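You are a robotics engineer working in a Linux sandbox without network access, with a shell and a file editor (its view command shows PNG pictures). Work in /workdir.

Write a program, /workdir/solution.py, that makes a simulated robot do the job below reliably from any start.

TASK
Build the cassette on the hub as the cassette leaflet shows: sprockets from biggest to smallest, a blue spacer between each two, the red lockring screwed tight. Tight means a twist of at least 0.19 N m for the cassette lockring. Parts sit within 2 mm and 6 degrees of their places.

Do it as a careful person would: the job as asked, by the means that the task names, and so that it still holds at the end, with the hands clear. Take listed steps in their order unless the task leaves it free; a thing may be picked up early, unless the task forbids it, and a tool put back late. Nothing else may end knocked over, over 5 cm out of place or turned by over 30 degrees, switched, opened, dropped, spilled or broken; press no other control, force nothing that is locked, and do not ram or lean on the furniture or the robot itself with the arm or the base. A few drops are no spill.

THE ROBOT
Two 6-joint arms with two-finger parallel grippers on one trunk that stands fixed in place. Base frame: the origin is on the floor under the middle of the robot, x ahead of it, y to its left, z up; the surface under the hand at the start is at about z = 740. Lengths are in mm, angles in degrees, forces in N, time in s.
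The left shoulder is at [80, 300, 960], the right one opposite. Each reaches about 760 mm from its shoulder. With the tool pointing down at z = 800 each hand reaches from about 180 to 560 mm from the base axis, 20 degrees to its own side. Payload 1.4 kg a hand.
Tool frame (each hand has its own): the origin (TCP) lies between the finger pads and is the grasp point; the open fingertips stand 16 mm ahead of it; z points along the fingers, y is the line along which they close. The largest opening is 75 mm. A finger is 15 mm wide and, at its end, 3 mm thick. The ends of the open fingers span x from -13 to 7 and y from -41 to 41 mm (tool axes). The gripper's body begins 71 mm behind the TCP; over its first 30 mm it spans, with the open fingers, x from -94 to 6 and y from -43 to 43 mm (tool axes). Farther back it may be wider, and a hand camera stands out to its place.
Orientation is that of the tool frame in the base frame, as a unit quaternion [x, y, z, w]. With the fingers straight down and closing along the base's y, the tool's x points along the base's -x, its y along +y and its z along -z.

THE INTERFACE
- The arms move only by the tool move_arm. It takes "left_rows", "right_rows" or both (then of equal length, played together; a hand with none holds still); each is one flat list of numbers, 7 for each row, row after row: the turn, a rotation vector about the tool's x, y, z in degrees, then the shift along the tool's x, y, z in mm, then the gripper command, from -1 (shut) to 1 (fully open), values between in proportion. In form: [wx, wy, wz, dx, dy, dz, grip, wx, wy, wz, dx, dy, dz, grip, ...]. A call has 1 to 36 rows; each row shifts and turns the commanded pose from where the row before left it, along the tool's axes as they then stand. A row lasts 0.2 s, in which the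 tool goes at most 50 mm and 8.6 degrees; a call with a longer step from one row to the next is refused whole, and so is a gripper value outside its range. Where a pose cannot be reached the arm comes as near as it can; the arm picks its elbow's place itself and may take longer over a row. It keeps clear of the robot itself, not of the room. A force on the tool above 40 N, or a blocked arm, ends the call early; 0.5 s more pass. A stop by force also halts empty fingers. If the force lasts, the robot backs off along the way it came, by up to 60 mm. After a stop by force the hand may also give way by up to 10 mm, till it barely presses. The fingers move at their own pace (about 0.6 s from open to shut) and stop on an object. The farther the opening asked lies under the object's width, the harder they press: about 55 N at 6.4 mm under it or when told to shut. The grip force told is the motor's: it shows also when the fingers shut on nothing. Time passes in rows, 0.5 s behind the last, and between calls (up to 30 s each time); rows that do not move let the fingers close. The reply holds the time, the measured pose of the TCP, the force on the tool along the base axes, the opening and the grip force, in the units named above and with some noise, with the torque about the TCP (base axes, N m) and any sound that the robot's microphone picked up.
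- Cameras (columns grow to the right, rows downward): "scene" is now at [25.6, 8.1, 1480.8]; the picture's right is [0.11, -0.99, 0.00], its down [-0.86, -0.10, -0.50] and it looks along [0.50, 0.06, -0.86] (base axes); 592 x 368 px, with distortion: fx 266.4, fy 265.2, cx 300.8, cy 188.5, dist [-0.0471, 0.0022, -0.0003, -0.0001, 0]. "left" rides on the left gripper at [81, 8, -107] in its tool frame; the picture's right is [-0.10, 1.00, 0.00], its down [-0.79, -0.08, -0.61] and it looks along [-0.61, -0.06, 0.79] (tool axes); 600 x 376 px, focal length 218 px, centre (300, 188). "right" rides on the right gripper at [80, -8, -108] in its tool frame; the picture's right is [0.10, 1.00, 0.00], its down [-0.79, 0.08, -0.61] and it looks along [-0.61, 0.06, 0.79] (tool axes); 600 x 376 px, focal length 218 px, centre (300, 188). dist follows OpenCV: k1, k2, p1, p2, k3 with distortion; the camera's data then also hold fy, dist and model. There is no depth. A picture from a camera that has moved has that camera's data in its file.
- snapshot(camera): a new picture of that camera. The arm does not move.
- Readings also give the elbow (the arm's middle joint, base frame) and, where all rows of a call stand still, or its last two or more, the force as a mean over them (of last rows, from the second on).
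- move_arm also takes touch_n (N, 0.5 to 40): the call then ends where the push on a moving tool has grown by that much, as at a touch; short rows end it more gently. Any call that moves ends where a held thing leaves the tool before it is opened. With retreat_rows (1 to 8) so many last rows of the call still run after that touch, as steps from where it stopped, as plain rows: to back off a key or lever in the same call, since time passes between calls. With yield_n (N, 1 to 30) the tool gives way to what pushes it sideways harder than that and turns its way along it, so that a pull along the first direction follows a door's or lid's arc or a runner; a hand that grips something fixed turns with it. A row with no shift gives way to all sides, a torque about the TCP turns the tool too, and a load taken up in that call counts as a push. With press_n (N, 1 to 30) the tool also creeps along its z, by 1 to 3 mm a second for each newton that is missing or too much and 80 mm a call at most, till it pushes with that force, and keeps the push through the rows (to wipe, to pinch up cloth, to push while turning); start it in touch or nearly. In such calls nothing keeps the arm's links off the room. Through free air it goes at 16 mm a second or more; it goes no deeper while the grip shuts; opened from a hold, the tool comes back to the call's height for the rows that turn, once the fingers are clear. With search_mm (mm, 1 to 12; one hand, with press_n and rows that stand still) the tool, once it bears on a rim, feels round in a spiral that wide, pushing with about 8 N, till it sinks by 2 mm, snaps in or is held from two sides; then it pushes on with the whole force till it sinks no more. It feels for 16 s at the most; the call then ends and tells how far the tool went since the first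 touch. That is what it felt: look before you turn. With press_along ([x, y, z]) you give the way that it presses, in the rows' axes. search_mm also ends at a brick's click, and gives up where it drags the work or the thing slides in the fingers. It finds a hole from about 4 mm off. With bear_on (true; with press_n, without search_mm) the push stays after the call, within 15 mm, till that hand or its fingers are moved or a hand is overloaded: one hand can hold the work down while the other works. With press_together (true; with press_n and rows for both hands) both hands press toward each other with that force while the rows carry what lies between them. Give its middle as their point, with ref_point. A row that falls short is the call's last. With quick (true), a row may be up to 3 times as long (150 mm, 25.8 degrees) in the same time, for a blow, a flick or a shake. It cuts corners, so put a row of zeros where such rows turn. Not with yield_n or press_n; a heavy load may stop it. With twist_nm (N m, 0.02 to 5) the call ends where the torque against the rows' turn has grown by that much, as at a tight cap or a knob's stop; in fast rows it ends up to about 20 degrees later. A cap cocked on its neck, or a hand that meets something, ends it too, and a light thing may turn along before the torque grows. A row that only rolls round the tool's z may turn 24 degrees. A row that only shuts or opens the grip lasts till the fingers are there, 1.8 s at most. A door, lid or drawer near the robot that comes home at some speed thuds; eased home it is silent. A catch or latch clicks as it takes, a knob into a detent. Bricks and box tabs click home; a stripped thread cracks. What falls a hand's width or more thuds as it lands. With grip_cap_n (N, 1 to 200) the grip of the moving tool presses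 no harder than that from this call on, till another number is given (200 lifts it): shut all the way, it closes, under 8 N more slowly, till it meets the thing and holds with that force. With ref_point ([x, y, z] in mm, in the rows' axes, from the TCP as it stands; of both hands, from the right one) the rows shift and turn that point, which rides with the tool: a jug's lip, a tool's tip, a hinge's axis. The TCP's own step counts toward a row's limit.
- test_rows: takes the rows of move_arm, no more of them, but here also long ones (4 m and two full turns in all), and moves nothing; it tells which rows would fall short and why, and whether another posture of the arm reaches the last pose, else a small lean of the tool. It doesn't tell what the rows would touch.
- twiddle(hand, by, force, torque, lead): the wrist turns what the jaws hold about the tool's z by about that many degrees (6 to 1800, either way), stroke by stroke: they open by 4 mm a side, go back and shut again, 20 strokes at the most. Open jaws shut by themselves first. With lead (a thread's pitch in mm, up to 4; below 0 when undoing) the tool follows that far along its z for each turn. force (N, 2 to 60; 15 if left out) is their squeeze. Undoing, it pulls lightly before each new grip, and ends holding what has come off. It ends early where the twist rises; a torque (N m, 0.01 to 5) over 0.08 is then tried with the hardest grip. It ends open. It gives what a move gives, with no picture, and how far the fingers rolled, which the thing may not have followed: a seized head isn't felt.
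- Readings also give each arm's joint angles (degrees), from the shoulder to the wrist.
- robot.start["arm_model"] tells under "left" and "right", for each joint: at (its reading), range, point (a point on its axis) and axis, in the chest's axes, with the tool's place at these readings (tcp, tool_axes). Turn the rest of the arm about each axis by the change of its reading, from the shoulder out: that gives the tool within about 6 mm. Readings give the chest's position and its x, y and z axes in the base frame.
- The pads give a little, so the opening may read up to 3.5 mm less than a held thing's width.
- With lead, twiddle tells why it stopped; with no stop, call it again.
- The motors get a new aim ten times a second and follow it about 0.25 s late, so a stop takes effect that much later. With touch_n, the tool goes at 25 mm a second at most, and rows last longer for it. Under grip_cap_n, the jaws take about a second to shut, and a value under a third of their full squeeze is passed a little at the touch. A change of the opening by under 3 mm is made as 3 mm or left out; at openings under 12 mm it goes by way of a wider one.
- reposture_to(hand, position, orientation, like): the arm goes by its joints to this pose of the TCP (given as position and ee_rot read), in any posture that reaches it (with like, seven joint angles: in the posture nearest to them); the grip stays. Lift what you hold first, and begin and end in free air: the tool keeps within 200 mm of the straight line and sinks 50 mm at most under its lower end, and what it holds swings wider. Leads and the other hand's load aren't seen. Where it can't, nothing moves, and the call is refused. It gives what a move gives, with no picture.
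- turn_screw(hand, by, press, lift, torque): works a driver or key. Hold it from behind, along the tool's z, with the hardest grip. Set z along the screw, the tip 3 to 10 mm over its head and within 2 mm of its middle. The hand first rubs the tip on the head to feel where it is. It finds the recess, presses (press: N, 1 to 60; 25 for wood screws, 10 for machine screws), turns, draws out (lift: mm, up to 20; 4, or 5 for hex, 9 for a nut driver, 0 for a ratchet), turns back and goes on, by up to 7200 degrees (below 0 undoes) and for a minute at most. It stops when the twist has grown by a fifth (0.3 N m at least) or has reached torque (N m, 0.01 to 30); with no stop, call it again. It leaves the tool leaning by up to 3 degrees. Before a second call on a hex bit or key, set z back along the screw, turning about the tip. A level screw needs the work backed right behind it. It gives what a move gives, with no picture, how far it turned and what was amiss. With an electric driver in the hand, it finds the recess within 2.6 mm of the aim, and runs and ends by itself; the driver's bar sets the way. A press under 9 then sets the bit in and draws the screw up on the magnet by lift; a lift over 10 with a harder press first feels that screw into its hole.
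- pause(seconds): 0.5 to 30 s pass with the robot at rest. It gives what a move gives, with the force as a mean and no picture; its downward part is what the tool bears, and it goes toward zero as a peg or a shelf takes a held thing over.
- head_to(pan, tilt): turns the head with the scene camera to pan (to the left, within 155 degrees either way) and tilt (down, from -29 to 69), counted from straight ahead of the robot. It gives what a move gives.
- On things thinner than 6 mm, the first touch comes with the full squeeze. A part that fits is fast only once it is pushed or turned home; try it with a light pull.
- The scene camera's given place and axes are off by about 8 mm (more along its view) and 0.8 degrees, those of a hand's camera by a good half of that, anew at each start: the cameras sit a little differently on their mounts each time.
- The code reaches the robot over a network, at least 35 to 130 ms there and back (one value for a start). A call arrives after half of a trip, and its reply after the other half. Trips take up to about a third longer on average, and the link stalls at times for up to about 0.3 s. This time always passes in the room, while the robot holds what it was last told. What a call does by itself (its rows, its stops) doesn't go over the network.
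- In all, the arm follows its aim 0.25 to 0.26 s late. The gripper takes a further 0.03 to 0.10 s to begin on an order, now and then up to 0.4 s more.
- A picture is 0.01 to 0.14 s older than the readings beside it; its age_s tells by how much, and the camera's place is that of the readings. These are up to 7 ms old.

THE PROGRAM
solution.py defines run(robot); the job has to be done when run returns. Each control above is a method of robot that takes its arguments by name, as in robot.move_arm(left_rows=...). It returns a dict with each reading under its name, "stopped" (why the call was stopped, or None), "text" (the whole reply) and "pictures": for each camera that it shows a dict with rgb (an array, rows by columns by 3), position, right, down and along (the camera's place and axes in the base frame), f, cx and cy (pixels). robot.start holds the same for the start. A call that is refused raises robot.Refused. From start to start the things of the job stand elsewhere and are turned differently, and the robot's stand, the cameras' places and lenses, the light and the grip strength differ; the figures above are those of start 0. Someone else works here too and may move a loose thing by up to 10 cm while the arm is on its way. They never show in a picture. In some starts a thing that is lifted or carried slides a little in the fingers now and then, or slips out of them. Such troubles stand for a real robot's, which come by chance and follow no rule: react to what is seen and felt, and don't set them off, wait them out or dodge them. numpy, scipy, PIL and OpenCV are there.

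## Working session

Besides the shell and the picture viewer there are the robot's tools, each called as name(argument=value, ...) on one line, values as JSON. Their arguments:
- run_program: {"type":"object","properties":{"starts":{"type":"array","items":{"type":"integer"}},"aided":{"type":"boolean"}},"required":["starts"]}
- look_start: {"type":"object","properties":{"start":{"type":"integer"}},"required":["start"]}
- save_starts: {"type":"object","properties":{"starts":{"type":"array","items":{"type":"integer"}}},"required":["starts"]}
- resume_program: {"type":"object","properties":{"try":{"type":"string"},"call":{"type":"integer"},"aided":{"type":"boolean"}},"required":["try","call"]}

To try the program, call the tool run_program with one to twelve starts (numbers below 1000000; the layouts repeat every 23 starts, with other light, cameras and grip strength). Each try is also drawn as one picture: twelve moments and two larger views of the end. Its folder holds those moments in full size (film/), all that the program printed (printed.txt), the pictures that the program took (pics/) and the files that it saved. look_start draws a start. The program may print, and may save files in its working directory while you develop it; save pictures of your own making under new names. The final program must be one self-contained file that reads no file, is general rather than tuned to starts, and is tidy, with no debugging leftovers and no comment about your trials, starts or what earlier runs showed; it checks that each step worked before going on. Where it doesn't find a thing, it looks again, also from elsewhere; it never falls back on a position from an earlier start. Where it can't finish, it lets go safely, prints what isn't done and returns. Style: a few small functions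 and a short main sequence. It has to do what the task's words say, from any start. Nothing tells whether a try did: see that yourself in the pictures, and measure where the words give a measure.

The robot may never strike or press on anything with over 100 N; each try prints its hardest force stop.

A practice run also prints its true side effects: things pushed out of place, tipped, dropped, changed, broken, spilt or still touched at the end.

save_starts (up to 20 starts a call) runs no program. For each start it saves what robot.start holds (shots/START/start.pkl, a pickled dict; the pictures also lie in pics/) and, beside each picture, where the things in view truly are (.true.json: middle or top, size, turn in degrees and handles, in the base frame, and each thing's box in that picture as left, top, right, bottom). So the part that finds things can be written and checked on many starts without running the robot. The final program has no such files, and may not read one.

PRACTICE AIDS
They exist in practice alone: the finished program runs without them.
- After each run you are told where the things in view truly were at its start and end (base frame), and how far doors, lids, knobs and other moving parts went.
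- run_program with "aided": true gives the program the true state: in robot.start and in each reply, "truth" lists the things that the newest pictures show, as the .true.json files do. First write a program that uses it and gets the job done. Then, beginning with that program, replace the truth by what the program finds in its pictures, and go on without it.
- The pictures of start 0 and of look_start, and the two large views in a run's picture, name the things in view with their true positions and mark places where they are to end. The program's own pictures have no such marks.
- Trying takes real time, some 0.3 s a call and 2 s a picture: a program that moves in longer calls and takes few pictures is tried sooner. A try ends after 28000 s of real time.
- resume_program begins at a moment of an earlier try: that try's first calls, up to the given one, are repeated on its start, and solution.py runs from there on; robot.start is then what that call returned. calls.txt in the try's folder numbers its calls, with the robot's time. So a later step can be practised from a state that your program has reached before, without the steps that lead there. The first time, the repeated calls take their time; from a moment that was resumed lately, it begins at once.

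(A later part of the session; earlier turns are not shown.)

```bash
cd /workdir && cat src/a_kin.py src/b_vision.py src/c_scene.py src/d_track.py
```

```text
from collections import namedtuple
from itertools import islice, product
from operator import itemgetter

import cv2
import numpy as np
from scipy.spatial.transform import Rotation

X, Y, Z = np.eye(3)
inv, norm = np.linalg.inv, np.linalg.norm


# ---------------------------------------------------------------- frames

def turn(vector):
    """The 4x4 frame turned by a rotation vector in degrees."""
    frame = np.eye(4)
    frame[:3, :3] = cv2.Rodrigues(np.radians(np.asarray(vector, float)))[0]
    return frame


def shift(x, y, z):
    frame = np.eye(4)
    frame[:3, 3] = x, y, z
    return frame


def nudge(six):
    return shift(*six[3:]) @ turn(six[:3])


def difference(a, b):
    """The turn and the shift that lead from frame a to frame b, in a's axes."""
    step = inv(a) @ b
    return np.r_[Rotation.from_matrix(step[:3, :3]).as_rotvec(degrees=True), step[:3, 3]]


def between(a, b, count):
    """Evenly spaced frames from after a up to b."""
    return [a @ nudge(difference(a, b) * (k + 1) / count) for k in range(count)]


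# ---------------------------------------------------------------- arm kinematics

SIDE = {"left": 1, "right": -1}
LINKS = [(Z, (20, 0, 0)), (Y, (0, 0, 264)), (Y, (0, 0, 252.24)), (Y, (0, 0, 74)), (-X, (0, 0, 0)), (Z, (44, 0, 166.1))]
LIMITS = np.array([[-140, 140], [-88, 118], [12, 161], [-74.2, 101.8], [-88, 88], [-118, 118]])


def chain(hand, joints):
    """The frame in front of each joint, and last the tool's."""
    frames = [shift(60, 300 * SIDE[hand], 960)]
    for angle, (axis, link) in zip(joints, LINKS):
        frames.append(frames[-1] @ turn(axis * angle) @ shift(*link))
    return np.array(frames)


def leverage(frames, levers):
    """The torque about each joint of a unit weight at the end of its lever."""
    axes = np.array([frame[:3, :3] @ axis for frame, (axis, _) in zip(frames, LINKS)])
    return levers[:, 0] * axes[:, 1] - levers[:, 1] * axes[:, 0]


def joints_for(hand, tool):
    """The joint angles for a tool frame; the elbow's is negative by the missing reach."""
    wrist = (tool @ [-44, 0, -166.1, 1])[:3] - [60, 300 * SIDE[hand], 960]
    swing = np.arctan2(wrist[1], wrist[0])
    axes = (turn(-Z * np.degrees(swing)) @ tool)[:3, :3]
    dip = np.arctan2(-axes[2, 2], axes[0, 2])
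    out, up = norm(wrist[:2]) - 20 - 74 * np.cos(dip), wrist[2] + 74 * np.sin(dip)
    upper, fore, span = 264, 252.24, np.hypot(out, up)
    elbow = np.arccos(np.clip((span ** 2 - upper ** 2 - fore ** 2) / (2 * upper * fore), -1, 1))
    shoulder = np.arctan2(out, up) - np.arctan2(fore * np.sin(elbow), upper + fore * np.cos(elbow))
    level = np.array([-np.sin(dip), 0, -np.cos(dip)])
    roll = np.arctan2(-level @ axes[:, 1], level @ axes[:, 0])
    joints = np.degrees([swing, shoulder, elbow, dip + np.pi / 2 - shoulder - elbow, np.arcsin(axes[1, 2]), roll])
    joints[2] -= max(0, span - upper - fore)
    return joints


def in_range(joints):
    """The joints brought into their ranges; an elbow that is too straight is bent without lowering the wrist."""
    bend = np.clip(LIMITS[2, 0] - joints[2], 0, LIMITS[2, 0])
    return (joints - bend * np.array([0, .5, 0, .5, 0, 0])).clip(*LIMITS.T)


def read_tool(reply, hand):
    frame = shift(*reply[hand + "_position"])
    frame[:3, :3] = Rotation.from_quat(reply[hand + "_ee_rot"]).as_matrix()
    return frame


def camera_frame(picture):
    frame = shift(*picture["position"])
    frame[:3, :3] = Rotation.from_matrix(np.transpose([picture["right"], picture["down"], picture["along"]])).as_matrix()
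    return frame


# ---------------------------------------------------------------- edge models
# An edge model has a row for each point: its place, the edge's direction (the thing lies to the left,
# seen from above), the thing's half thickness there, and the thing's tone.

ANY, GREEN, BLUE, RED, LIGHT = range(5)


def edges(points, directions, tone=ANY, half=0.):
    directions = np.broadcast_to(directions, points.shape)
    return np.c_[points, directions / norm(directions, axis=1)[:, None], np.tile([half, tone], (len(points), 1))]


def polyline(corners, spacing, tone=ANY, half=0.):
    corners, lines = np.array(corners, float), []
    for a, b in zip(corners, corners[1:]):
        count = max(1, round(norm(b - a) / spacing))
        lines.append(edges(a + np.outer((np.arange(count) + .5) / count, b - a), b - a, tone, half))
    return np.vstack(lines)


def rectangle(x, y, z, half_x, half_y, spacing, tone=ANY, half=0.):
    signs = (1, 1), (-1, 1), (-1, -1), (1, -1), (1, 1)
    return polyline([(x + a * half_x, y + b * half_y, z) for a, b in signs], spacing, tone, half)


def polar(radius, degrees):
    angle = np.radians(degrees)
    return np.stack([radius * np.cos(angle), radius * np.sin(angle), 0 * angle], -1)


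def circle(centre, radius, count, tone=ANY, half=0.):
    angle = np.arange(count) * 360 / count
    return edges(centre + polar(radius, angle), polar(1, angle + 90), tone, half)


def hole(model):
    return model * [1, 1, 1, -1, -1, -1, 1, 1]


def ring_model(outer, inner, half, tone):
    return np.vstack([circle(0, outer, 48, tone, half), hole(circle(0, inner, 40, tone, half))])


def lockring_model():
    return np.vstack([circle(0, 21.1, 48, RED, 4.6), circle(Z * 4.6, 21.1, 24), hole(circle(Z * 4.6, 13.2, 32))])


def sprocket_model(teeth):
    pitch = 6.35 / np.sin(np.pi / teeth)
    flank, tooth = (a.ravel() for a in np.meshgrid([-.75, -.4, 0, .4, .75], np.arange(teeth)))
    outline = [polar(pitch - 4 + 7.2 * abs(t) ** 2.3, (tooth + .5 + t / 2) * 360 / teeth) for t in (flank, flank + .01)]
    tabs = np.arange(9) * 40.
    model = [edges(outline[0], outline[1] - outline[0])]
    for radius, angle, way in (15.9, 0, -90), (16.8, 8, 0), (17.95, 20, -90), (16.8, 32, 180):
        model.append(edges(polar(radius, tabs + angle), polar(1, tabs + angle + way)))
    if teeth > 17:
        size = min(5.5, .67 * teeth - 9.5)
        model += [hole(circle(centre, size, 8)) for centre in polar(pitch / 2 + 9.85, tabs)]
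    return np.vstack(model) + .9 * np.eye(8)[2]


def finger_model(hand):
    front = [(6, 37.3, 16), (6, 39.7, 16), (6, 44.4, -10.2), (7.5, 60.4, -52.3)]
    back = [(-6, 37.3, 16), (-12.55, 37.3, 10.3), (-39.4, 38.8, -20.15)]
    lines = [np.multiply(line, (1, side, 1)) for line in (front, back) for side in (1, -1)]
    lines += [[(7.5, -60.4, -52.3), (7.5, -60.4, -60.7), (-20, -60.4, -60.7)], [(7.5, 9, -62.44), (7.5, 28, -62.44)]]
    return np.vstack([polyline(np.multiply(line, (1, SIDE[hand], 1)), 2.5) for line in lines])


def place(frame, points):
    return points @ frame[:3, :3].T + frame[:3, 3]


def moved(frame, model):
    return np.c_[place(frame, model[:, :3]), model[:, 3:6] @ frame[:3, :3].T, model[:, 6:]]


# ---------------------------------------------------------------- fitting models to a picture

Fit = namedtuple("Fit", "merit share nudge information")


def tones(rgb):
    """How green, blue, red and light each pixel is."""
    r, g, b = np.moveaxis(rgb, -1, 0)
    total = r + g + b + 30
    shares = (g - np.maximum(r, .9 * b)) / total * 25 - .4, (b - np.maximum(r, g)) / total * 12 - .9, (r - np.maximum(g, b)) / total * 8 - 1.2
    return [share.clip(0, 1) for share in shares] + [np.log(total)]


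def slope(image):
    return (cv2.Sobel(image, -1, 1, 0) + 1j * cv2.Sobel(image, -1, 0, 1)) / 8


def spread_out(field, blur):
    """Blur a complex image so that a thin line keeps its height."""
    real, imaginary = (cv2.GaussianBlur(np.float32(part), (0, 0), blur) for part in (field.real, field.imag))
    return (real + 1j * imaginary) * float(2.5 * np.hypot(blur, 1))


class View:
    """A hand camera's picture. Pixels are complex numbers: column + 1j * row."""

    def __init__(self, picture):
        self.light = cv2.GaussianBlur(np.float32(picture["rgb"]) ** 2, (0, 0), .6)
        self.rgb = np.sqrt(self.light)
        self.focal, self.centre = picture["f"], complex(picture["cx"] - .5, picture["cy"] - .5)
        self.inside = np.pad(np.ones(np.subtract(self.rgb.shape[:2], 8), bool), 4)
        colour = slope(self.rgb)
        fields = [(colour ** 2).sum(-1) / ((abs(colour) ** 2).sum(-1) + 40) / 3] + [slope(t) for t in tones(self.rgb)]
        self.fields = {blur: np.stack([spread_out(field, blur) for field in fields]) for blur in (6, 3, 1.5, .7)}

    def pixel(self, points):
        return self.centre + self.focal * (points[..., 0] + 1j * points[..., 1]) / np.maximum(points[..., 2], 5)

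    def index(self, pixels):
        rows, columns = self.inside.shape
        return (pixels.imag + .5).astype(int).clip(0, rows - 1), (pixels.real + .5).astype(int).clip(0, columns - 1)

    def project(self, model, frame):
        """The visible edge points: pixels, inward normals, their motion for a nudge of the frame, tones."""
        points, eye = model[:, :3].copy(), inv(frame)[:3, 3]
        outward = np.cross(model[:, 3:6], Z)
        points[:, 2] += model[:, 6] * np.sign(((points - eye) * outward).sum(1) * (eye[2] - points[:, 2]))
        seen = place(frame, points)
        pixels = self.pixel(seen)
        along = self.pixel(place(frame, points + .01 * model[:, 3:6])) - pixels
        normals = -1j * np.exp(1j * np.angle(along)) * np.where(eye[2] < points[:, 2], -1, 1)
        motion = np.stack([self.pixel(place(frame @ nudge(step), points)) - pixels for step in np.eye(6) * .01]) * 100
        visible = np.flatnonzero((seen[:, 2] > 20) & self.inside[self.index(pixels)])
        return pixels[visible], normals[visible], motion[:, visible], model[visible, 7].astype(int)

    def nearest_edges(self, pixels, normals, tone, reach):
        """How far along each normal the best edge lies, and its strength from 0 to 1."""
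        steps = np.arange(-reach - 1, reach + 1.01, .5)
        probes = pixels[:, None] + normals[:, None] * steps
        profile = cv2.remap(self.light, np.float32(probes.real), np.float32(probes.imag), cv2.INTER_CUBIC, borderMode=cv2.BORDER_REPLICATE)
        rise = norm(profile[:, 2:] - profile[:, :-2], axis=-1) / np.sqrt(4 * abs(profile).mean((1, 2))[:, None] + 100)
        before, at, after, steps = rise[:, :-2], rise[:, 1:-1], rise[:, 2:], steps[2:-2]
        agreement = self.agreement(probes[:, 2:-2], normals[:, None], tone[:, None], 1.5).clip(0)
        peaks = np.where((at >= before) & (at >= after), at, 0)
        best = np.arange(len(pixels)), (np.sqrt(peaks) * agreement * np.exp(-.5 * (steps / reach) ** 2)).argmax(1)
        offset = steps[best[1]] + (.25 * (before - after) / np.minimum(before - 2 * at + after, -1e-6))[best].clip(-.5, .5)
        return offset, (peaks[best] / 12).clip(0, 1) * (agreement[best] * 4).clip(0, 1)

    def agreement(self, pixels, normals, tone, blur):
        return (self.fields[blur][(tone, *self.index(pixels))] * np.where(tone == ANY, normals ** 2, normals).conj()).real

    def guesses(self, model, frame, spread):
        """Promising nudges of the frame, from a random search that goes from blurred to sharp edges."""
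        pixels, normals, motion, tone = self.project(model, frame)
        random, stiffness = np.random.default_rng(0), inv(spread)
        metric = (motion @ motion.conj().T).real / max(1, len(pixels))

        def score(nudges, blur):
            fit = self.agreement(pixels + nudges @ motion, normals, tone, blur).clip(-1, 1).sum(-1) / max(1, len(pixels))
            return fit - .004 * (nudges @ stiffness * nudges).sum(-1)

        blurs = [blur for blur in self.fields if blur < 1 + .5 * np.sqrt(np.trace(metric @ spread))]
        pool = random.multivariate_normal(np.zeros(6), 2 * spread, 1500 * len(blurs))
        pool = pool[np.argsort(-score(pool, blurs[0]))[:24]]
        for blur in np.repeat(blurs, 4):
            steps = random.multivariate_normal(np.zeros(6), inv(4 * stiffness + 5 * metric / blur ** 2), (len(pool), 25))
            steps[:, 0] = 0
            pool += steps[np.arange(len(pool)), score(pool[:, None] + steps, blur).argmax(1)]
        return [np.zeros(6), *pool[np.argsort(-score(pool, blurs[-1]))[:6]]]

    def refine(self, model, frame, spread, guess):
        """Pull the model onto the nearest edges. Bright things look swollen, which must not count as nearness."""
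        stiffness = inv(spread)
        for reach in 4, 3, 2, 2, 1.5:
            pixels, normals, motion, tone = self.project(model, frame @ nudge(guess))
            if len(pixels) < 8:
                return Fit(-np.inf, 0, guess, np.zeros((6, 6)))
            offset, strength = self.nearest_edges(pixels, normals, tone, reach)
            across, step, swell = (motion * normals.conj()).real, np.zeros(6), 0
            for _ in range(4):
                weight = strength / (1 + ((offset - swell - step @ across) / (.4 * reach)) ** 2) ** 2
                mean = weight / (weight.sum() + 1)
                pull = (across - (across @ mean)[:, None]) * weight * 10 / (1 + weight.sum() / 60)
                step = np.linalg.solve(pull @ across.T + stiffness, pull @ offset - stiffness @ guess)
                swell = np.clip((offset - step @ across) @ mean, -.4, .4)
            guess = guess + step
        share = weight.sum() / (len(pixels) + 10)
        return Fit(share - .003 * guess @ stiffness @ guess, share, guess, pull @ across.T)

    def fit(self, model, frame, spread):
        """Fit a model that is expected at frame (in the camera's frame), give or take the covariance spread."""
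        fits = [self.refine(model, frame, spread, guess) for guess in self.guesses(model, frame, spread)]
        return max(fits, key=lambda fit: fit.merit)


# ---------------------------------------------------------------- the kit
# Places are given in the board's frame: x away from the robot, y to the left, z as in the base frame.

TABLE_TOP, BOARD_TOP, LEAFLETS = 740, 752, 120
SLOTS = {28: 0, 25: 248, 23: -459, 21: -218, 19: 126, 17: -336}
PEGS = {15: 175.3, 14: 267.3, 13: 85.2}
SPACER_PEGS = [(x, -244 - 75 * k) for x in (-151, -76) for k in range(4)]
ALL_PEGS = np.array(SPACER_PEGS + [(-113.7, y) for y in (4, *PEGS.values())])
MAT = (-76.5, -114, BOARD_TOP, 106.25, 421.75)
LABELS = [(-29.15, y) for y in SLOTS.values()] + [(-163.8, y) for y in PEGS.values()]
BOARD = np.vstack([rectangle(*MAT, 10, GREEN)]
                  + [hole(rectangle(x, y, BOARD_TOP + .3, 9.1, 17.1, 6.5, GREEN)) for x, y in LABELS]
                  + [circle((x, y, 765.5), 15.85, 16, LIGHT) for x, y in SPACER_PEGS])
HUB_PLACE = shift(-126.1, -114.7, 0)
SEAT, SPLINE_TOP, THREAD_TOP, ABOVE_HUB = 848.5, 886.7, 894.9, 920
HUB_OUTLINE = [(787, 12), (790, 27), (840, 12), (842.5, 27), (SEAT, 20.5), (SPLINE_TOP, 16.8), (THREAD_TOP, 12.1), (899, 4.6)]
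HUB = np.vstack([rectangle(0, 0, 762.2, 47.5, 59.1, 6, half=8.8), circle(Z * 789.1, 26.8, 40, half=1.6),
                 circle(Z * 841.1, 26.8, 48, half=1.3), circle(Z * 890.5, 12.05, 48, half=4.3),
                 hole(circle(Z * 896.6, 4.7, 16, LIGHT, -1.75))])


def in_box(points, middle, half, margin):
    return (abs(points - middle) < np.add(half, margin)).all(-1)


def in_hub(points, outline, margin):
    """Which points (hub frame) lie in a body of revolution, given as (top, radius) from the bottom up."""
    tops, radii = np.transpose(outline)
    height, distance = points[..., 2:], norm(points[..., :2], axis=-1, keepdims=True)
    return ((height < tops + margin) & (height > np.r_[0, tops[:-1]] - abs(margin)) & (distance < radii + margin)).any(-1)


def in_hand(points, opening, margin):
    """Which points (tool frame) lie in the fingers, the gripper's body or its camera."""
    x, y, z = points[..., 0], abs(points[..., 1]), points[..., 2]
    heights = -62, -52, -10, 10, 16
    fingers = ((abs(z + 23) < 39 + margin) & (x < 6.5 + margin) & (x > np.interp(z, heights, (-80, -70, -31, -13, -6)) - margin)
               & (y > opening / 2 - margin) & (y < opening / 2 + np.interp(z, heights, (23, 23, 7, 3.5, 2.4)) + margin))
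    boxes = ((-43, 0, -78), (51, max(50, opening / 2 + 24), 17)), ((-44, 0, -145), (38, 38, 55)), ((55, 0, -118), (55, 32, 27))
    return fingers | np.any([in_box(points, *box, margin) for box in boxes], 0)


def hand_points(opening):
    """Points spread over the hand, in the tool's frame."""
    grid = np.stack(np.meshgrid(np.arange(-93, 111, 12.6), np.linspace(-1, 1, 9) * max(49, opening / 2 + 23), np.arange(-63, -200, -14.)), -1).reshape(-1, 3)
    outline = [(6, 23, -62), (6, 7, -10), (6, 1, 16), (-6, 1, 16), (-39, 1, -20), (-80, 10, -55), (-94, 23, -62)]
    finger = polyline(np.add(outline, (0, opening / 2, 0)), 4)[:, :3]
    return np.vstack([grid[in_hand(grid, opening, 0)], finger, finger * (1, -1, 1)])


def scene_pixels(picture, points):
    axes = np.array([picture["right"], picture["down"], picture["along"]])
    seen = (points - picture["position"]) @ axes.T
    flat = (seen[..., :2] / np.maximum(seen[..., 2:], 1)).clip(-2, 2)
    k1, k2 = picture.get("dist", (0, 0))[:2]
    square = (flat ** 2).sum(-1, keepdims=True)
    focal = picture["f"], picture.get("fy", picture["f"])
    return np.float32(flat * (1 + k1 * square + k2 * square ** 2) * focal + (picture["cx"] - .5, picture["cy"] - .5))


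def find_board(picture):
    """The board's frame in the base frame, from the green mat in a scene picture, and how well it matches."""
    green = tones(cv2.GaussianBlur(np.float32(picture["rgb"]), (0, 0), .7))[0]
    grid = np.stack(np.meshgrid(np.arange(100, 850, 4.), np.arange(-800, 800, 4.), BOARD_TOP, indexing="ij"), -1)[:, :, 0]
    template = np.pad(np.pad(np.full((47, 205), .1, np.float32), 3, constant_values=1), 3, constant_values=-1)
    found = []
    for yaw in np.arange(-30, 30.1, .5):
        points = place(turn(Z * yaw), grid)
        match = cv2.matchTemplate(cv2.remap(green, scene_pixels(picture, points), None, cv2.INTER_LINEAR), template, cv2.TM_CCORR)
        x, y, _ = points[tuple(np.add(np.unravel_index(match.argmax(), match.shape), np.array(template.shape) // 2))]
        found.append((shift(x, y, 0) @ turn(Z * yaw) @ shift(-MAT[0], -MAT[1], 0), match.max() / template.clip(0).sum()))
    return max(found, key=lambda entry: entry[1])


# ---------------------------------------------------------------- keeping track of things

class Belief:
    """A Kalman filter over named blocks of numbers."""

    def __init__(self):
        self.mean, self.covariance, self.blocks = np.zeros(0), np.zeros((0, 0)), {}

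    def __getitem__(self, name):
        return self.mean[self.blocks[name]]

    def forget(self, name, sigma, keep=0.):
        """Let a block go back toward zero, give or take sigma."""
        if name not in self.blocks:
            self.blocks[name] = len(self.mean) + np.arange(len(sigma))
            self.mean, self.covariance = np.pad(self.mean, (0, len(sigma))), np.pad(self.covariance, (0, len(sigma)))
        scale = np.ones(len(self.mean))
        scale[self.blocks[name]] = keep
        self.mean *= scale
        self.covariance *= np.outer(scale, scale)
        self.loosen(name, np.multiply(sigma, np.sqrt(1 - keep ** 2)))

    def loosen(self, name, sigma):
        self.covariance[self.blocks[name], self.blocks[name]] += np.square(sigma)

    def correct(self, slopes, surprise, sigma):
        """Learn from measurements that differ by surprise from what was expected; outliers count less."""
        spread = slopes @ self.covariance @ slopes.T + sigma ** 2 * np.eye(len(slopes))
        gain, most = self.covariance @ slopes.T @ inv(spread), 2 * np.sqrt(spread.diagonal())
        self.mean += gain @ surprise.clip(-most, most)
        self.covariance -= gain @ spread @ gain.T

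    def match(self, view, model, frame_of, enough):
        """Fit a model expected at frame_of() and learn from it if enough of its edges are there."""
        frame, slopes = frame_of(), np.zeros((6, len(self.mean)))
        for i in range(len(self.mean)):
            self.mean[i] += .001
            slopes[:, i] = difference(frame, frame_of()) / .001
            self.mean[i] -= .001
        spread = slopes @ self.covariance @ slopes.T + np.diag([1e-5] * 3 + [.01] * 3)
        fit = view.fit(model, frame, spread)
        if fit.share >= enough:
            gain = self.covariance @ slopes.T @ inv(spread)
            self.mean += gain @ fit.nudge
            self.covariance -= gain @ (spread - inv(inv(spread) + fit.information)) @ gain.T
            self.covariance = (self.covariance + self.covariance.T) / 2
        return fit
```

```bash
cd /workdir && cat src/e_arm.py src/f_bench.py
```

```text
# ---------------------------------------------------------------- one arm

class Trouble(Exception):
    """A step did not work."""


PLAY = np.array([.2, .08, .1, .15, .2, .2])
FRICTION = np.array([.22, .75, .42, .4, .32, .3])
STIFFNESS = np.array([1400, 1400, 1400, 175, 175, 175])


def loads(hand, joints):
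    """What the error of each joint's reading may depend on: nothing, gravity, its direction, the angle."""
    frames = chain(hand, joints)
    centres = np.vstack([frames[1:6, :3, 3], place(frames[6], np.array([-30, 0, -100]))])
    masses = np.triu(np.tile([0, 1, .8, .4, 0, .8], (6, 1)))
    torque = leverage(frames, masses @ centres - masses.sum(1)[:, None] * frames[:6, :3, 3]) / (800, 800, 500, 150, 60, 30)
    return np.array([np.ones(6), torque, np.tanh(15 * torque), joints / 90])


class Arm:
    """Moves a hand in the board's frame, allowing for joint friction and for the errors of its readings."""

    def __init__(self, robot, hand, belief):
        self.robot, self.hand, self.belief = robot, hand, belief
        self.lag = Belief()
        self.resume(robot.start)
        self.lag.forget("friction", np.full(6, .1))
        self.lag.forget("bias", np.full(6, .25))
        self.mount = self.given_mount = inv(self.command) @ camera_frame(robot.start["pictures"][hand])
        self.joints = joints_for(hand, self.command)
        self.weight = 0
        self.asked = self.opening = robot.start[hand + "_gripper_width"]
        self.start_over(np.eye(4))
        self.note(self.command)

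    def start_over(self, board):
        """Forget the errors that were learnt, and go by the board's rough frame in the base frame."""
        self.shoulder = inv(board) @ chain(self.hand, [])[0]
        self.belief.forget((self.hand, "base"), [.5, .5, 1, 15, 15, 3])
        self.belief.forget((self.hand, "joints"), np.repeat([1.5, .5, .15, .4], 6))
        self.belief.forget((self.hand, "tip"), [.4, .4, .4, 1.5, 1.5, 2])
        self.belief.forget((self.hand, "play"), PLAY)

    def resume(self, reply):
        """Rows count from the robot's commanded pose, which is only roughly the pose that it reads."""
        self.command = self.anchor = read_tool(reply, self.hand)
        self.lag.forget("command", [.5, .5, .5, 3, 3, 3])

    def note(self, reading):
        joints = joints_for(self.hand, reading)
        self.lag.forget("bias", np.full(6, .25), .97 * np.exp(-abs(joints - self.joints).max() / 30))
        self.belief.forget((self.hand, "play"), PLAY, .97 * np.exp(-abs(joints - self.joints) / (.5, 8, 8, 8, 2, 2)))
        self.joints, self.loads = joints, loads(self.hand, joints)

    def base(self):
        return self.shoulder @ nudge(self.belief[self.hand, "base"]) @ inv(chain(self.hand, [])[0])

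    def errors(self, load):
        return (self.belief[self.hand, "joints"].reshape(4, 6) * load).sum(0) + self.belief[self.hand, "play"]

    def tool(self, joints=None):
        """Where the tool truly is, now or at these joint readings."""
        true = self.joints + self.errors(self.loads) if joints is None else joints + self.errors(loads(self.hand, joints))
        return self.base() @ chain(self.hand, true)[-1] @ nudge(self.belief[self.hand, "tip"])

    def camera(self):
        return self.tool() @ self.mount

    def solve(self, tool):
        """The joint readings at which the tool truly is there."""
        true = joints_for(self.hand, inv(self.base()) @ tool @ inv(nudge(self.belief[self.hand, "tip"])))
        return true - self.errors(loads(self.hand, true))

    def give(self, joints, force):
        """How far ahead the joints must be commanded for the tool to push upward with a force."""
        frames = chain(self.hand, joints)
        return -force * leverage(frames, (frames[6] - frames[:6])[:, :3, 3]) / STIFFNESS

    def bearing(self, tool, force):
        """The joints to ask for so that the tool, held at this pose, pushes upward with a force."""
        joints = self.solve(tool)
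        return joints + self.give(joints, force)

    def slack(self, *tools):
        """How many degrees these poses stay inside the joints' ranges and off the robot's body."""
        joints = np.array([self.solve(tool) for tool in tools])
        wrist = chain(self.hand, joints[-1, :3])[-1, :3, 3]
        body = max(wrist[0] - 210, wrist[2] - 960) / 4
        return min(body, np.minimum((joints - LIMITS[:, 0]) * (1, 1, .4, 1, 1, 1), LIMITS[:, 1] - joints).min())

    def send(self, aims, **options):
        rows = []
        for aim in aims:
            step = difference(self.command, aim)
            for frame in between(self.command, aim, int(max(norm(step[:3]) / 8.5, norm(step[3:]) / 49)) + 1):
                rows.append([*difference(self.command, frame), min(1, self.asked / 37.5 - 1)])
                self.command = frame
        for first in range(0, len(rows), 36):
            self.reply = self.robot.move_arm(**{self.hand + "_rows": np.ravel(rows[first:first + 36]).tolist()}, **options)
            self.note(read_tool(self.reply, self.hand))
            halt = self.reply["stopped"] or "out of reach" * ("out of reach" in self.reply["text"])
            for arm in self, self.other:
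                arm.opening = self.reply[arm.hand + "_gripper_width"]
                if halt and (arm is self or arm.hand + " hand" in halt):
                    arm.resume(self.reply)
            if halt:
                raise Trouble(f"the {self.hand} arm's move ended early ({halt})")

    def commanded(self, joints, error):
        return self.anchor @ nudge(error) @ inv(self.anchor) @ chain(self.hand, joints)[-1]

    def follow(self, path, free=True, **options):
        """Go through these joint readings, each joint commanded ahead by what its friction takes."""
        aims, way = [], np.zeros(6)
        for last, joints in zip([self.joints, *path], path):
            way = (way + (joints - last) / .1).clip(-1, 1)
            aim = joints + way * (FRICTION + self.lag["friction"]) + self.lag["bias"] + self.give(joints, self.weight)
            aims.append(self.commanded(in_range(aim), self.lag["command"]))
        self.send(aims, **options)
        self.lag.loosen("command", [.01, .01, .01, .15, .15, .15])
        if free and self.joints[2] > 25 and np.allclose(aim, in_range(aim)):
            nudged = [joints_for(self.hand, self.commanded(self.joints, step)) - self.joints for step in np.eye(6) * .01]
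            slopes, moving = np.c_[np.transpose(nudged) * 100, np.diag(way), np.eye(6)], abs(way) == 1
            self.lag.correct(slopes[moving], (path[-1] - self.joints)[moving], .25 if len(path) < 5 else .6)

    def glide(self, tool, pace=8, **options):
        """Move the tool in a straight line, so many millimetres a row."""
        step = difference(self.tool(), tool)
        count = int(max(norm(step[3:]), 3 * norm(step[:3])) / pace) + 1
        self.follow([self.solve(frame) for frame in between(self.tool(), tool, count)], **options)

    def settle(self, tool, tolerance=1.2):
        for _ in range(4):
            if norm(difference(self.tool(), tool) * (.4, .4, .4, 1, 1, 1)) < tolerance:
                break
            self.glide(tool)
            if norm(difference(self.tool(), tool)[3:]) > 12:
                raise Trouble(f"the {self.hand} hand is held up")

    def grip(self, opening, force=100):
        self.asked = opening
        self.follow([self.joints] * 2, grip_cap_n=force)

    def let_go(self, gap):
        """Stop pushing, then open the fingers by a gap."""
        self.weight = 0
        self.follow([self.joints])
        self.grip(min(75, self.opening + gap))

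    def lift(self, height):
        self.glide(shift(0, 0, height) @ self.tool(), free=False)

    def snapshot(self):
        return self.robot.snapshot(camera=self.hand)["pictures"][self.hand]

    def find_mount(self, pictures):
        """Place the camera on the hand by the open fingers, which stand still in all its pictures."""
        view = View(dict(pictures[0], rgb=np.mean([picture["rgb"] for picture in pictures], 0)))
        frames = [shift(0, 0, depth) @ inv(self.given_mount) for depth in range(-40, 41, 10)]
        fits = [view.fit(finger_model(self.hand), frame, np.diag([.3] * 3 + [25] * 3)) for frame in frames]
        fit, frame = max(zip(fits, frames), key=lambda pair: pair[0].share)
        log('  mount', fit.share)
        if fit.share > .45:
            self.mount = inv(frame @ nudge(fit.nudge))


# ---------------------------------------------------------------- the parts and the bench

class Part:
    """A sprocket, a spacer or the lockring. Its frame has z along its axis."""

    def __init__(self, name, model, radius, half, home, teeth=0):
        self.name, self.model, self.radius, self.half, self.teeth = name, model, radius, half, teeth
        self.home, self.frame, self.tried = home, home, []
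        self.wide = teeth in SLOTS
        self.width, self.depth = (radius - 15, 12) if self.wide else (2 * radius, 5.5)
        self.opening = min(75, self.width + 16)

    def contains(self, points, margin):
        distance = norm(points[..., :2], axis=-1)
        return (abs(points[..., 2]) < self.half + margin) & (distance < self.radius + margin) & (distance > (13 if self.half > 2 else 16) - margin)


def sprocket(teeth):
    radius = 6.35 / np.sin(np.pi / teeth) + 3.2
    if teeth in SLOTS:
        home = shift(0, SLOTS[teeth], 751.3 + radius) @ turn(Y * -90) @ turn(Z * 186.7)
    else:
        home = shift(-113.7, PEGS[teeth], 763) @ turn(Z * (7 * teeth - 90))
    return Part(f"{teeth}-tooth sprocket", sprocket_model(teeth), radius, .9, home, teeth)


def cassette():
    """The sprockets, the spacers and the lockring in the leaflet's order."""
    spacers = [Part(f"spacer {k + 1}", ring_model(21.8, 18.25, 1.325, BLUE), 21.7, 1.325, shift(x, y, 763)) for k, (x, y) in enumerate(SPACER_PEGS)]
    sprockets = [sprocket(teeth) for teeth in sorted([*SLOTS, *PEGS], reverse=True)]
    lockring = Part("lockring", lockring_model(), 21.1, 4.5, shift(-113.7, 4, 760.8))
    spacers[-1].depth = sprockets[-1].depth = 3.5
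    return [part for pair in zip(sprockets, spacers + [lockring]) for part in pair]


def pointing(point, heading, tilt):
    """The tool at a point, its fingers tilted from straight down toward the heading."""
    return shift(*point) @ turn(Z * heading) @ turn(Y * (180 - tilt))


IMPOSSIBLE = 1000


def best(options):
    """The choice of the cheapest of (cost, choice) pairs."""
    cost, choice = min(options, key=itemgetter(0), default=(np.inf, None))
    if cost > IMPOSSIBLE:
        raise Trouble("no hand reaches there")
    return choice


def heading_of(vector):
    return np.degrees(np.arctan2(vector[1], vector[0]))


SLIP = np.array([2.5, 7, 2.5, 2.5, .7, 2])
NUDGED = np.array([2, 2, 3, 2, 2, 1])


class Bench:
    """What is known of the board, the hub, the parts and both arms."""

    def __init__(self, robot):
        self.robot, self.belief = robot, Belief()
        self.arms = {hand: Arm(robot, hand, self.belief) for hand in SIDE}
        self.waiting, self.stack, self.part, self.holder = cassette(), [], None, None
        self.hub_model = HUB
        left, right = self.arms.values()
        left.other, right.other = right, left
        self.belief.forget("hub", [2, 4, 4])
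        self.belief.forget("part", np.ones(6))

    def hub(self, z=0):
        yaw, x, y = self.belief["hub"]
        return HUB_PLACE @ shift(x, y, z) @ turn(Z * yaw)

    def stack_top(self):
        return SEAT + sum(2 * part.half for part in self.stack)

    def rest(self):
        """The height at which the part in work lies on top of the hub if it doesn't go on."""
        return self.part.half + (THREAD_TOP if self.part is self.waiting[-1] else SPLINE_TOP)

    def stack_up(self):
        """Count the part in work as seated; from now on its edges show where the hub is."""
        seat = shift(0, 0, self.stack_top() + self.part.half) @ turn(Z * heading_of((inv(self.hub()) @ self.pose())[:, 0]))
        self.hub_model = np.vstack([self.hub_model, moved(seat, self.part.model)])
        self.stack.append(self.waiting.pop(0))
        self.part = None

    def pose(self):
        """The frame of the part in work."""
        part = self.part
        error = nudge(self.belief["part"])
        return self.holder.tool() @ error @ part.frame if self.holder else part.frame @ error

    def expect(self, part, frame, sigma, holder=None):
        self.part, self.holder, part.frame = part, holder, inv(holder.tool()) @ frame if holder else frame
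        self.belief.forget("part", sigma)
        for arm in self.arms.values():
            arm.weight = (part.radius ** 2 - 17 ** 2) / 2500 * (arm is holder)

    def solid(self, points, margin, arms):
        """Which points lie in the hub, its jig, the slots, the pegs, the waiting parts or these arms' hands."""
        tops = SEAT + np.cumsum([2 * part.half for part in self.stack])
        outline = sorted(HUB_OUTLINE + [(top, part.radius) for top, part in zip(tops, self.stack)])
        local = place(inv(self.hub()), points)
        hit = in_hub(local, outline, margin) | in_box(local, (0, 0, 762), (47.5, 59, 9), margin)
        for y in SLOTS.values():
            hit |= in_box(points, (0, y, 760), (10.8, 38, 8), margin)
        for part in self.waiting:
            if part is not self.part:
                hit |= part.contains(place(inv(part.frame), points), max(margin, .5))
        if margin > 0:
            low = points[..., 2] < 765.5 + margin
            hit[low] |= (norm(points[low][:, None, :2] - ALL_PEGS, axis=-1) < 16 + min(margin, 2)).any(-1)
            hit |= points[..., 0] > LEAFLETS
        for arm in arms:
            hit |= in_hand(place(inv(arm.tool()), points), arm.opening, max(margin, 1))
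        return hit

    def visible(self, arm, model, frame):
        """Those edges of a thing that nothing known hides from this hand's camera."""
        points = place(frame, model[:, :3] + np.outer(abs(model[:, 6]), Z))
        sight = arm.camera()[:3, 3] - points
        rays = points[:, None] + sight[:, None] * np.linspace(.1, .85, 130)[:, None] ** 2
        hidden = self.solid(rays, -1, self.arms.values())
        if self.part and model is not self.part.model:
            hidden |= self.part.contains(place(inv(self.pose()), rays), .5)
        return model[~hidden.any(1)]

    def match(self, arm, view, model, frame_of, enough):
        """The share of a thing's edges that the view shows; if it is enough, the belief follows them."""
        return self.belief.match(view, self.visible(arm, model, frame_of()), lambda: inv(arm.camera()) @ frame_of(), enough).share

    def look(self, arm, picture=None):
        """Take a picture, and place the hand by the board and the hub in it."""
        picture = picture or arm.snapshot()
        arm.note(camera_frame(picture) @ inv(arm.given_mount))
        view = View(picture)
        view.board_share = self.match(arm, view, BOARD, lambda: np.eye(4), .22)
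        self.belief.loosen("hub", [.2, .4, .4])
        view.hub_share = self.match(arm, view, self.hub_model, self.hub, .25)
        return view

    def see(self, arm):
        """Look for the part in work where it is expected, then less and less strictly."""
        view, belief, enough = self.look(arm), self.belief, .3 if self.part.teeth else .25
        before, trials = (belief.mean, belief.covariance), []
        for doubt in .25, 1, 2.3:
            belief.mean, belief.covariance = map(np.copy, before)
            belief.loosen("part", doubt * (SLIP if self.holder else NUDGED))
            share = self.match(arm, view, self.part.model, self.pose, enough)
            trials.append((share >= enough, share - .04 * doubt, belief.mean, belief.covariance))
            if share > .52:
                break
        seen, _, belief.mean, belief.covariance = max(trials, key=itemgetter(0, 1))
        return seen

    def clear(self, arm, tool, margin, grasping=False):
        """Whether the hand, with what it holds, has this much room at a pose."""
        part = self.part
        points = hand_points(part.opening if grasping else max(arm.opening, arm.asked))
        if part and self.holder is arm:
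            points = np.vstack([points, place(part.frame, part.model[:, :3])])
        wrist = arm.base() @ chain(arm.hand, joints_for(arm.hand, inv(arm.base()) @ tool))[3]
        points = np.vstack([place(tool, points), place(wrist, np.array(list(product((-38, 0, 38), repeat=3))))])
        floor = np.where(in_box(points[:, :2], MAT[:2], MAT[3:], 4), BOARD_TOP, TABLE_TOP)
        if grasping:
            return not ((points[:, 2] < floor) | self.solid(points, margin, ())).any()
        if part and not self.holder and part.contains(place(inv(self.pose()), points), margin).any():
            return False
        return not ((points[:, 2] < floor + margin) | self.solid(points, margin, [arm.other])).any()

    def route(self, arm, tool):
        """The way to a pose in an arch that is as low as the things in the way allow, if there is one."""
        start, goal, ends = arm.joints, arm.solve(tool), np.array([arm.tool()[:3, 3], tool[:3, 3]])
        for room, rise in product((20, 8, 0), range(0, 201, 20)):
            path = []
            for time in np.linspace(0, 1, int(max(abs(goal - start) / (3.5, 3.5, 3.5, 6, 6, 7)) + rise / 12) + 4)[1:]:
                share, arch = time ** 2 * (3 - 2 * time), np.sin(np.pi * time)
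                frame = arm.tool(start + share * (goal - start))
                frame[:3, 3] = (1 - share, share) @ ends + Z * rise * arch
                path.append(in_range(arm.solve(frame)))
                if not self.clear(arm, arm.tool(path[-1]), 2 + min(room, abs(goal - start).max()) * arch ** 2):
                    break
            else:
                log('  travel', arm.hand[0], 'rise', rise, len(path))
                return path

    def travel(self, arm, tool):
        path = self.route(arm, tool)
        if not path:
            raise Trouble(f"the {arm.hand} hand has no free way")
        arm.follow(path)

    def facing(self, arm, point, tilt, swing=0):
        """The tool at a point, tilted away from its shoulder."""
        return pointing(point, heading_of(point - arm.shoulder[:3, 3]) + swing, tilt)

    def park(self, arm):
        tool = self.facing(arm, place(arm.shoulder, np.array([255, 125 * SIDE[arm.hand], -20])), 15)
        if norm(difference(arm.tool(), tool)) > 20:
            self.travel(arm, tool)

    def watch(self, arm, point):
        """Bring a hand's camera as near to a point as is good for seeing it."""
        arm.asked = 75
        poses = [(tilt + back / 2, self.facing(arm, point + Z * 75, tilt, SIDE[arm.hand] * -20) @ shift(40 + back / 2, 0, -15 - back))
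                 for back, tilt in product(range(0, 180, 20), range(0, 50, 5))]
        self.travel(arm, best((cost, pose) for cost, pose in poses if arm.slack(pose) > 3 and self.clear(arm, pose, 8)))
```

```bash
cd /workdir && sed -n 1,290p src/g_task.py
```

```text
# ---------------------------------------------------------------- the steps

def scan_for_board(robot):
    for pan in None, 0, 25, -25:
        if pan is not None:
            robot.head_to(pan=pan, tilt=55)
        board, match = find_board(robot.snapshot(camera="scene")["pictures"]["scene"])
        log('  scan', pan, match, board[:2, 3], heading_of(board[:, 0]))
        if match > .2:
            return board
    raise Trouble("the green board is not to be seen")


def calibrate(bench, arm, aside):
    """Learn from three views where a hand and its camera truly are. Tells whether the views fit the board."""
    side, pictures = SIDE[arm.hand], []
    arm.asked = 75
    for x, y, z, swing, tilt in (-200, 300, 950, 0, 15), (-170, 200, 900, -45, 15), (-160, 300, 850, 25, 25):
        bench.travel(arm, bench.facing(arm, np.array([x - aside, MAT[1] + side * y, z + aside]), tilt, side * swing))
        pictures.append(arm.snapshot())
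    if arm.mount is arm.given_mount:
        arm.find_mount(pictures + [bench.robot.start["pictures"][arm.hand]])
    return arm.mount is not arm.given_mount and np.mean([bench.look(arm, picture).board_share for picture in pictures]) > .42 - aside / 400


def survey(bench, afresh):
    """Make sure of both hands' places; if their views don't fit, start over from what the scene camera shows."""
    for aside in 0, 15, 30:
        if afresh or aside:
            board = scan_for_board(bench.robot)
            for arm in bench.arms.values():
                arm.start_over(board)
        if all(calibrate(bench, arm, aside) for arm in bench.arms.values()):
            return
        park_both(bench)
    raise Trouble("the hand cameras don't show the board")


def park_both(bench):
    """Take both hands out of the way, the upper one first."""
    for arm in sorted(bench.arms.values(), key=lambda arm: -arm.tool()[2, 3]):
        bench.park(arm)


def straddle(heading, tilt, depth, middle=(2, 0, 12)):
    """The tool with its fingers on both sides of a lying part, their tips this deep under its middle."""
    grasp = pointing((0, 0, 0), heading, tilt) @ inv(shift(*middle))
    return shift(0, 0, depth_of(grasp) - depth) @ grasp


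def depth_of(grasp):
    return -place(grasp, np.array([6, 0, 16]))[2]


def stands(frame):
    return abs(frame[2, 2]) < .5


def pinched(grasp):
    return abs(grasp[2, 1]) > .8


def grasps(part):
    """Ways to hold a part by its edges, as (cost, tool frame in the part's frame).

    A sprocket that is too wide for the fingers is held between its bore and its rim.
    Where there is no room under a part, upright fingers still get hold of its edges."""
    if stands(part.frame):
        styles = [(abs(tilt - 24) / 2 + lean ** 2 / 4, tilt, lean, part.depth) for tilt, lean in product((20, 26, 32, 35, 38), range(0, 13, 3))]
    else:
        styles = [(abs(tilt - 12) / 2 + 5 * (part.depth - depth), tilt, 0, depth) for tilt in range(5, 46, 5) for depth in {part.depth, 3 + 4 * part.wide}]
        styles += [(40 + 3 * tilt, tilt, 0, part.half) for tilt in range(0, 31, 5)]
    for (cost, tilt, lean, depth), angle in product(styles, range(0, 360, 5 if stands(part.frame) else 10)):
        if not part.wide:
            yield cost, straddle(angle, tilt, depth)
        for side in (1, -1) * part.wide:
            inner = turn(Z * (angle - 90 * side)) @ shift(0, side * 14, 0) @ turn(X * -side * lean)
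            yield cost, inner @ straddle(0, tilt, depth, (-min(7.5, tilt / 2), 0, 0)) @ shift(0, side * part.width / 2, 0)


def strain(arm, *tools):
    """A cost for how near these poses bring the arm to its limits."""
    slack = arm.slack(*tools) if arm.slack(tools[-1]) > 2 else 0
    return abs(arm.solve(tools[0])) @ (.05, 0, 0, 0, .05, .1) - 1.5 * min(slack, 12) if slack > 2 else np.inf


def crowding(free):
    """A cost for how little room there is, by a test of whether a margin is free."""
    return 60 / (sum(map(free, (2, 5, 10, 15))) + .01) ** 1.5


def placements(bench, arm, grasp):
    """Ways to hold the part over the hub, its notches over the ribs, as (cost, frame on the hub's axis)."""
    lowest = THREAD_TOP if bench.part.wide and not pinched(grasp) else bench.stack_top()
    for angle, droop in product(range(30, 390, 40 if bench.part.teeth else 20), (1, 2, 3, 4) if pinched(grasp) else (0,)):
        frame = turn(Z * angle) @ turn(np.cross(Z, grasp[:3, 2]) * droop)
        tools = [bench.hub(z) @ frame @ grasp for z in (ABOVE_HUB, lowest)]
        yield droop ** 2 / 2 + strain(arm, *tools, tools[1] @ shift(0, 0, -30 * pinched(grasp))), frame


def approach(bench, grasp):
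    """The poses on the way to a grasp of the part; a shallow one ends just above it."""
    pose, depth = bench.pose(), depth_of(grasp)
    heights = depth + 15, depth + 4, 3.5 * (depth < bench.part.half + .1)
    return [shift(0, 0, lift) @ pose @ shift(0, 0, height) @ grasp for lift, height in zip((15, 0, 0), heights)]


def ways_to_take(bench, arm):
    """Grasps with which a hand can both take the part and bring it to the hub, the easier ones first."""
    pose, options = bench.pose(), []
    crossing = max(0, (MAT[1] - pose[1, 3]) * SIDE[arm.hand]) / (2 if stands(pose) else 20)
    for cost, grasp in grasps(bench.part):
        tools = approach(bench, grasp)
        cost += strain(arm, *tools) + crossing
        if cost < np.inf:
            cost += 15 * sum(norm(difference(tool, tools[-1])) < 15 for tool in bench.part.tried)
            options.append((cost, grasp, tools))
    for cost, grasp, tools in sorted(options, key=itemgetter(0)):
        if bench.clear(arm, tools[-1], 2, True):
            cost += min(cost for cost, _ in placements(bench, arm, grasp))
            cost += crowding(lambda margin: all(bench.clear(arm, tool, margin, True) for tool in tools))
            if cost < IMPOSSIBLE:
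                yield cost, arm, grasp


def reach_for_part(bench):
    """Bring a hand near the part, for the easiest grasp to which there is a free way."""
    options = [option for arm in bench.arms.values() for option in islice(ways_to_take(bench, arm), 40)]
    for _, arm, grasp in sorted(options, key=itemgetter(0)):
        bench.park(arm.other)
        arm.asked, tools = bench.part.opening, approach(bench, grasp)
        path = bench.route(arm, tools[0])
        if path:
            log('  plan', arm.hand, np.degrees(np.arcsin(grasp[2, :2])), 'depth %.1f' % depth_of(grasp), arm.solve(tools[-1]), 'cost %.0f' % _)
            bench.part.tried.append(tools[-1])
            arm.follow(path)
            return arm, grasp
    raise Trouble("no hand reaches it")


def see_part(bench, arm):
    if not bench.see(arm):
        raise Trouble("it is not where it should be")


def see_hub(bench, arm):
    for doubt in 0, 1, 4:
        bench.belief.loosen("hub", doubt * np.array([2, 8, 8]))
        if bench.look(arm).hub_share > .3:
            return
    raise Trouble("the hub is not to be seen")


def take(bench):
    part = bench.part
    arm, grasp = reach_for_part(bench)
    for stage, tolerance in (1, 2.5), (2, 1.2), (2, 1.5):
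        see_part(bench, arm)
        arm.settle(approach(bench, grasp)[stage], tolerance)
    if depth_of(grasp) < part.half + .1:
        arm.follow([arm.bearing(bench.pose() @ grasp, -push) for push in (0, 0, 1, 3, 5)], free=False)
        arm.weight = -5
        log('   pressed', difference(bench.pose() @ grasp, arm.tool()))
    arm.grip(0, 22 if part.wide else 100)
    if abs(arm.opening - part.width) > 8:
        raise Trouble("the fingers missed it")
    held = inv(arm.tool()) @ bench.pose()
    held[1, 3] = inv(grasp)[1, 3]
    bench.expect(part, arm.tool() @ held, SLIP + (0, 0, 4 * part.wide, 0, part.wide, 0), arm)
    lift_out(arm)
    see_part(bench, arm)


def lift_out(arm):
    """Lift the held part straight up; if it jams, let it go."""
    start = arm.tool()
    arm.follow([arm.solve(shift(0, 0, z) @ start) for z in range(0, 33, 4)], free=False)
    log('   lifted', (arm.tool() - start)[:3, 3], arm.opening)
    if arm.tool()[2, 3] < start[2, 3] + 18:
        arm.glide(start, free=False)
        arm.let_go(14)
        raise Trouble("it is stuck")


def on_hub(bench):
    """How far the part is from the hub's axis, and how high."""
    x, y, z = (inv(bench.hub()) @ bench.pose())[:3, 3]
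    return np.hypot(x, y), z


def rim_grasp(part, arm, angle):
    return turn(Z * angle) @ shift(max(part.radius + 3, 44), 0, 0) @ turn(Y * -90) @ turn(Z * 90 * SIDE[arm.hand])


def at_rim(bench, grasp):
    """The level tool for a pinch of the part, which may lie askew."""
    pose = bench.pose()
    level, rim = turn(Z * heading_of(pose[:3, 0])), -grasp[:3, 2] * (bench.part.radius - 6)
    return shift(*place(pose, rim) - place(level, rim)) @ level @ grasp


def pinches(bench, arms):
    for arm, angle in product(arms, range(0, 360, 3)):
        grasp = rim_grasp(bench.part, arm, angle)
        tool = at_rim(bench, grasp)
        cost = strain(arm, tool, tool @ shift(0, 0, -40))
        if cost < np.inf and not bench.solid(place(tool, hand_points(24)), 2, [arm.other] * (len(arms) == 1)).any():
            yield cost / 2 + min(cost for cost, _ in placements(bench, arm, grasp)), (arm, grasp)


def pinch(bench):
    """Take a wide sprocket by its faces, from the other hand or from the top of the hub."""
    part, giver = bench.part, bench.holder
    arm, grasp = best(pinches(bench, [giver.other] if giver else bench.arms.values()))
    log('  plan', arm.hand, arm.solve(at_rim(bench, grasp)))
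    if not giver:
        bench.park(arm)
        bench.watch(arm.other, bench.hub(SPLINE_TOP)[:3, 3])
    arm.asked = 24
    bench.travel(arm, at_rim(bench, grasp) @ shift(0, 0, -40))
    for back, tolerance in (20, 2.5), (0, 1.5):
        bench.look(arm)
        arm.settle(at_rim(bench, grasp) @ shift(0, 0, -back), tolerance)
    bench.look(arm)
    arm.grip(0)
    if not .5 < arm.opening < 4:
        raise Trouble("the fingers missed its rim")
    see_part(bench, arm.other)
    bench.expect(part, bench.pose(), [3, 3, 3, 2, 2, 2], arm)
    if giver:
        giver.grip(part.opening)
        giver.lift(30)


def carry(bench):
    """Bring the part over the hub, leaving room at a wide sprocket's rim for the other hand."""
    part, arm = bench.part, bench.holder
    grasp = inv(bench.pose()) @ arm.tool()
    taker = place(rim_grasp(part, arm.other, -90 * SIDE[arm.hand]), hand_points(24))

    def nearness(frame):
        return crowding(lambda margin: not in_hand(place(inv(frame @ grasp), taker), arm.opening, 8 + 2 * margin).any())

    frame = best((cost + (nearness(frame) if part.wide else 0), frame) for cost, frame in placements(bench, arm, grasp))
    bench.travel(arm, shift(30 * part.wide, 0, 0) @ bench.hub(ABOVE_HUB) @ frame @ grasp)
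    see_part(bench, arm)


def thread_on(bench, watcher, rest, sink):
    """Lower the held part over the hub, feeling round for the way in. Tells whether it sank past its resting height."""
    arm = bench.holder
    frame = best(placements(bench, arm, inv(bench.pose()) @ arm.tool()))
    at = lambda z, twist=0: bench.hub(z) @ turn(Z * twist) @ frame @ inv(bench.pose()) @ arm.tool()
    see_part(bench, watcher)
    arm.settle(at(max(THREAD_TOP, rest) + 7), 1.5)
    see_part(bench, watcher)
    for attempt, reach in enumerate((2, 2.5, 3.5, 4.5)):
        arm.settle(at(rest + 4), 1)
        see_part(bench, watcher)
        arm.settle(at(rest + 3.5), 1.2)
        path = [arm.solve(at(z)) for z in (rest + 2, rest + 1, rest)]
        for t in np.linspace(0, 1, int(6 + 4 * reach)):
            size = reach * np.sin(np.pi * t ** 1.5)
            path.append(arm.bearing(shift(*polar(size, (400 + 150 * reach) * t)) @ at(rest - .5, size * np.sin(9 * t)), -.7 - t ** 3))
        arm.follow(path + [arm.bearing(at(rest - 2), -2.5)], free=False)
        log('   spiral')
        bench.see(watcher)
        offset, z = on_hub(bench)
        if z < rest - 3.5 or z < rest - sink and offset < 2:
            log('   force', arm.reply[arm.hand + '_gripper_force'], 'attempts', attempt + 1)
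            return True
    return False


def slide_down(arm, drop):
    down = shift(0, 0, -drop) @ arm.tool()
    for push in range(4):
        if arm.tool()[2, 3] > down[2, 3] + 1.5:
            arm.follow([arm.bearing(tool, -.5 * push) for tool in between(arm.tool(), down, 3 if push else 7)], free=False)
            log('   down', (arm.tool() - down)[:3, 3])


def put_on(bench):
    part, arm = bench.part, bench.holder
    watcher = arm.other if part.wide else arm
    if part.wide:
        bench.watch(watcher, bench.hub(SPLINE_TOP)[:3, 3])
    see_hub(bench, watcher)
```

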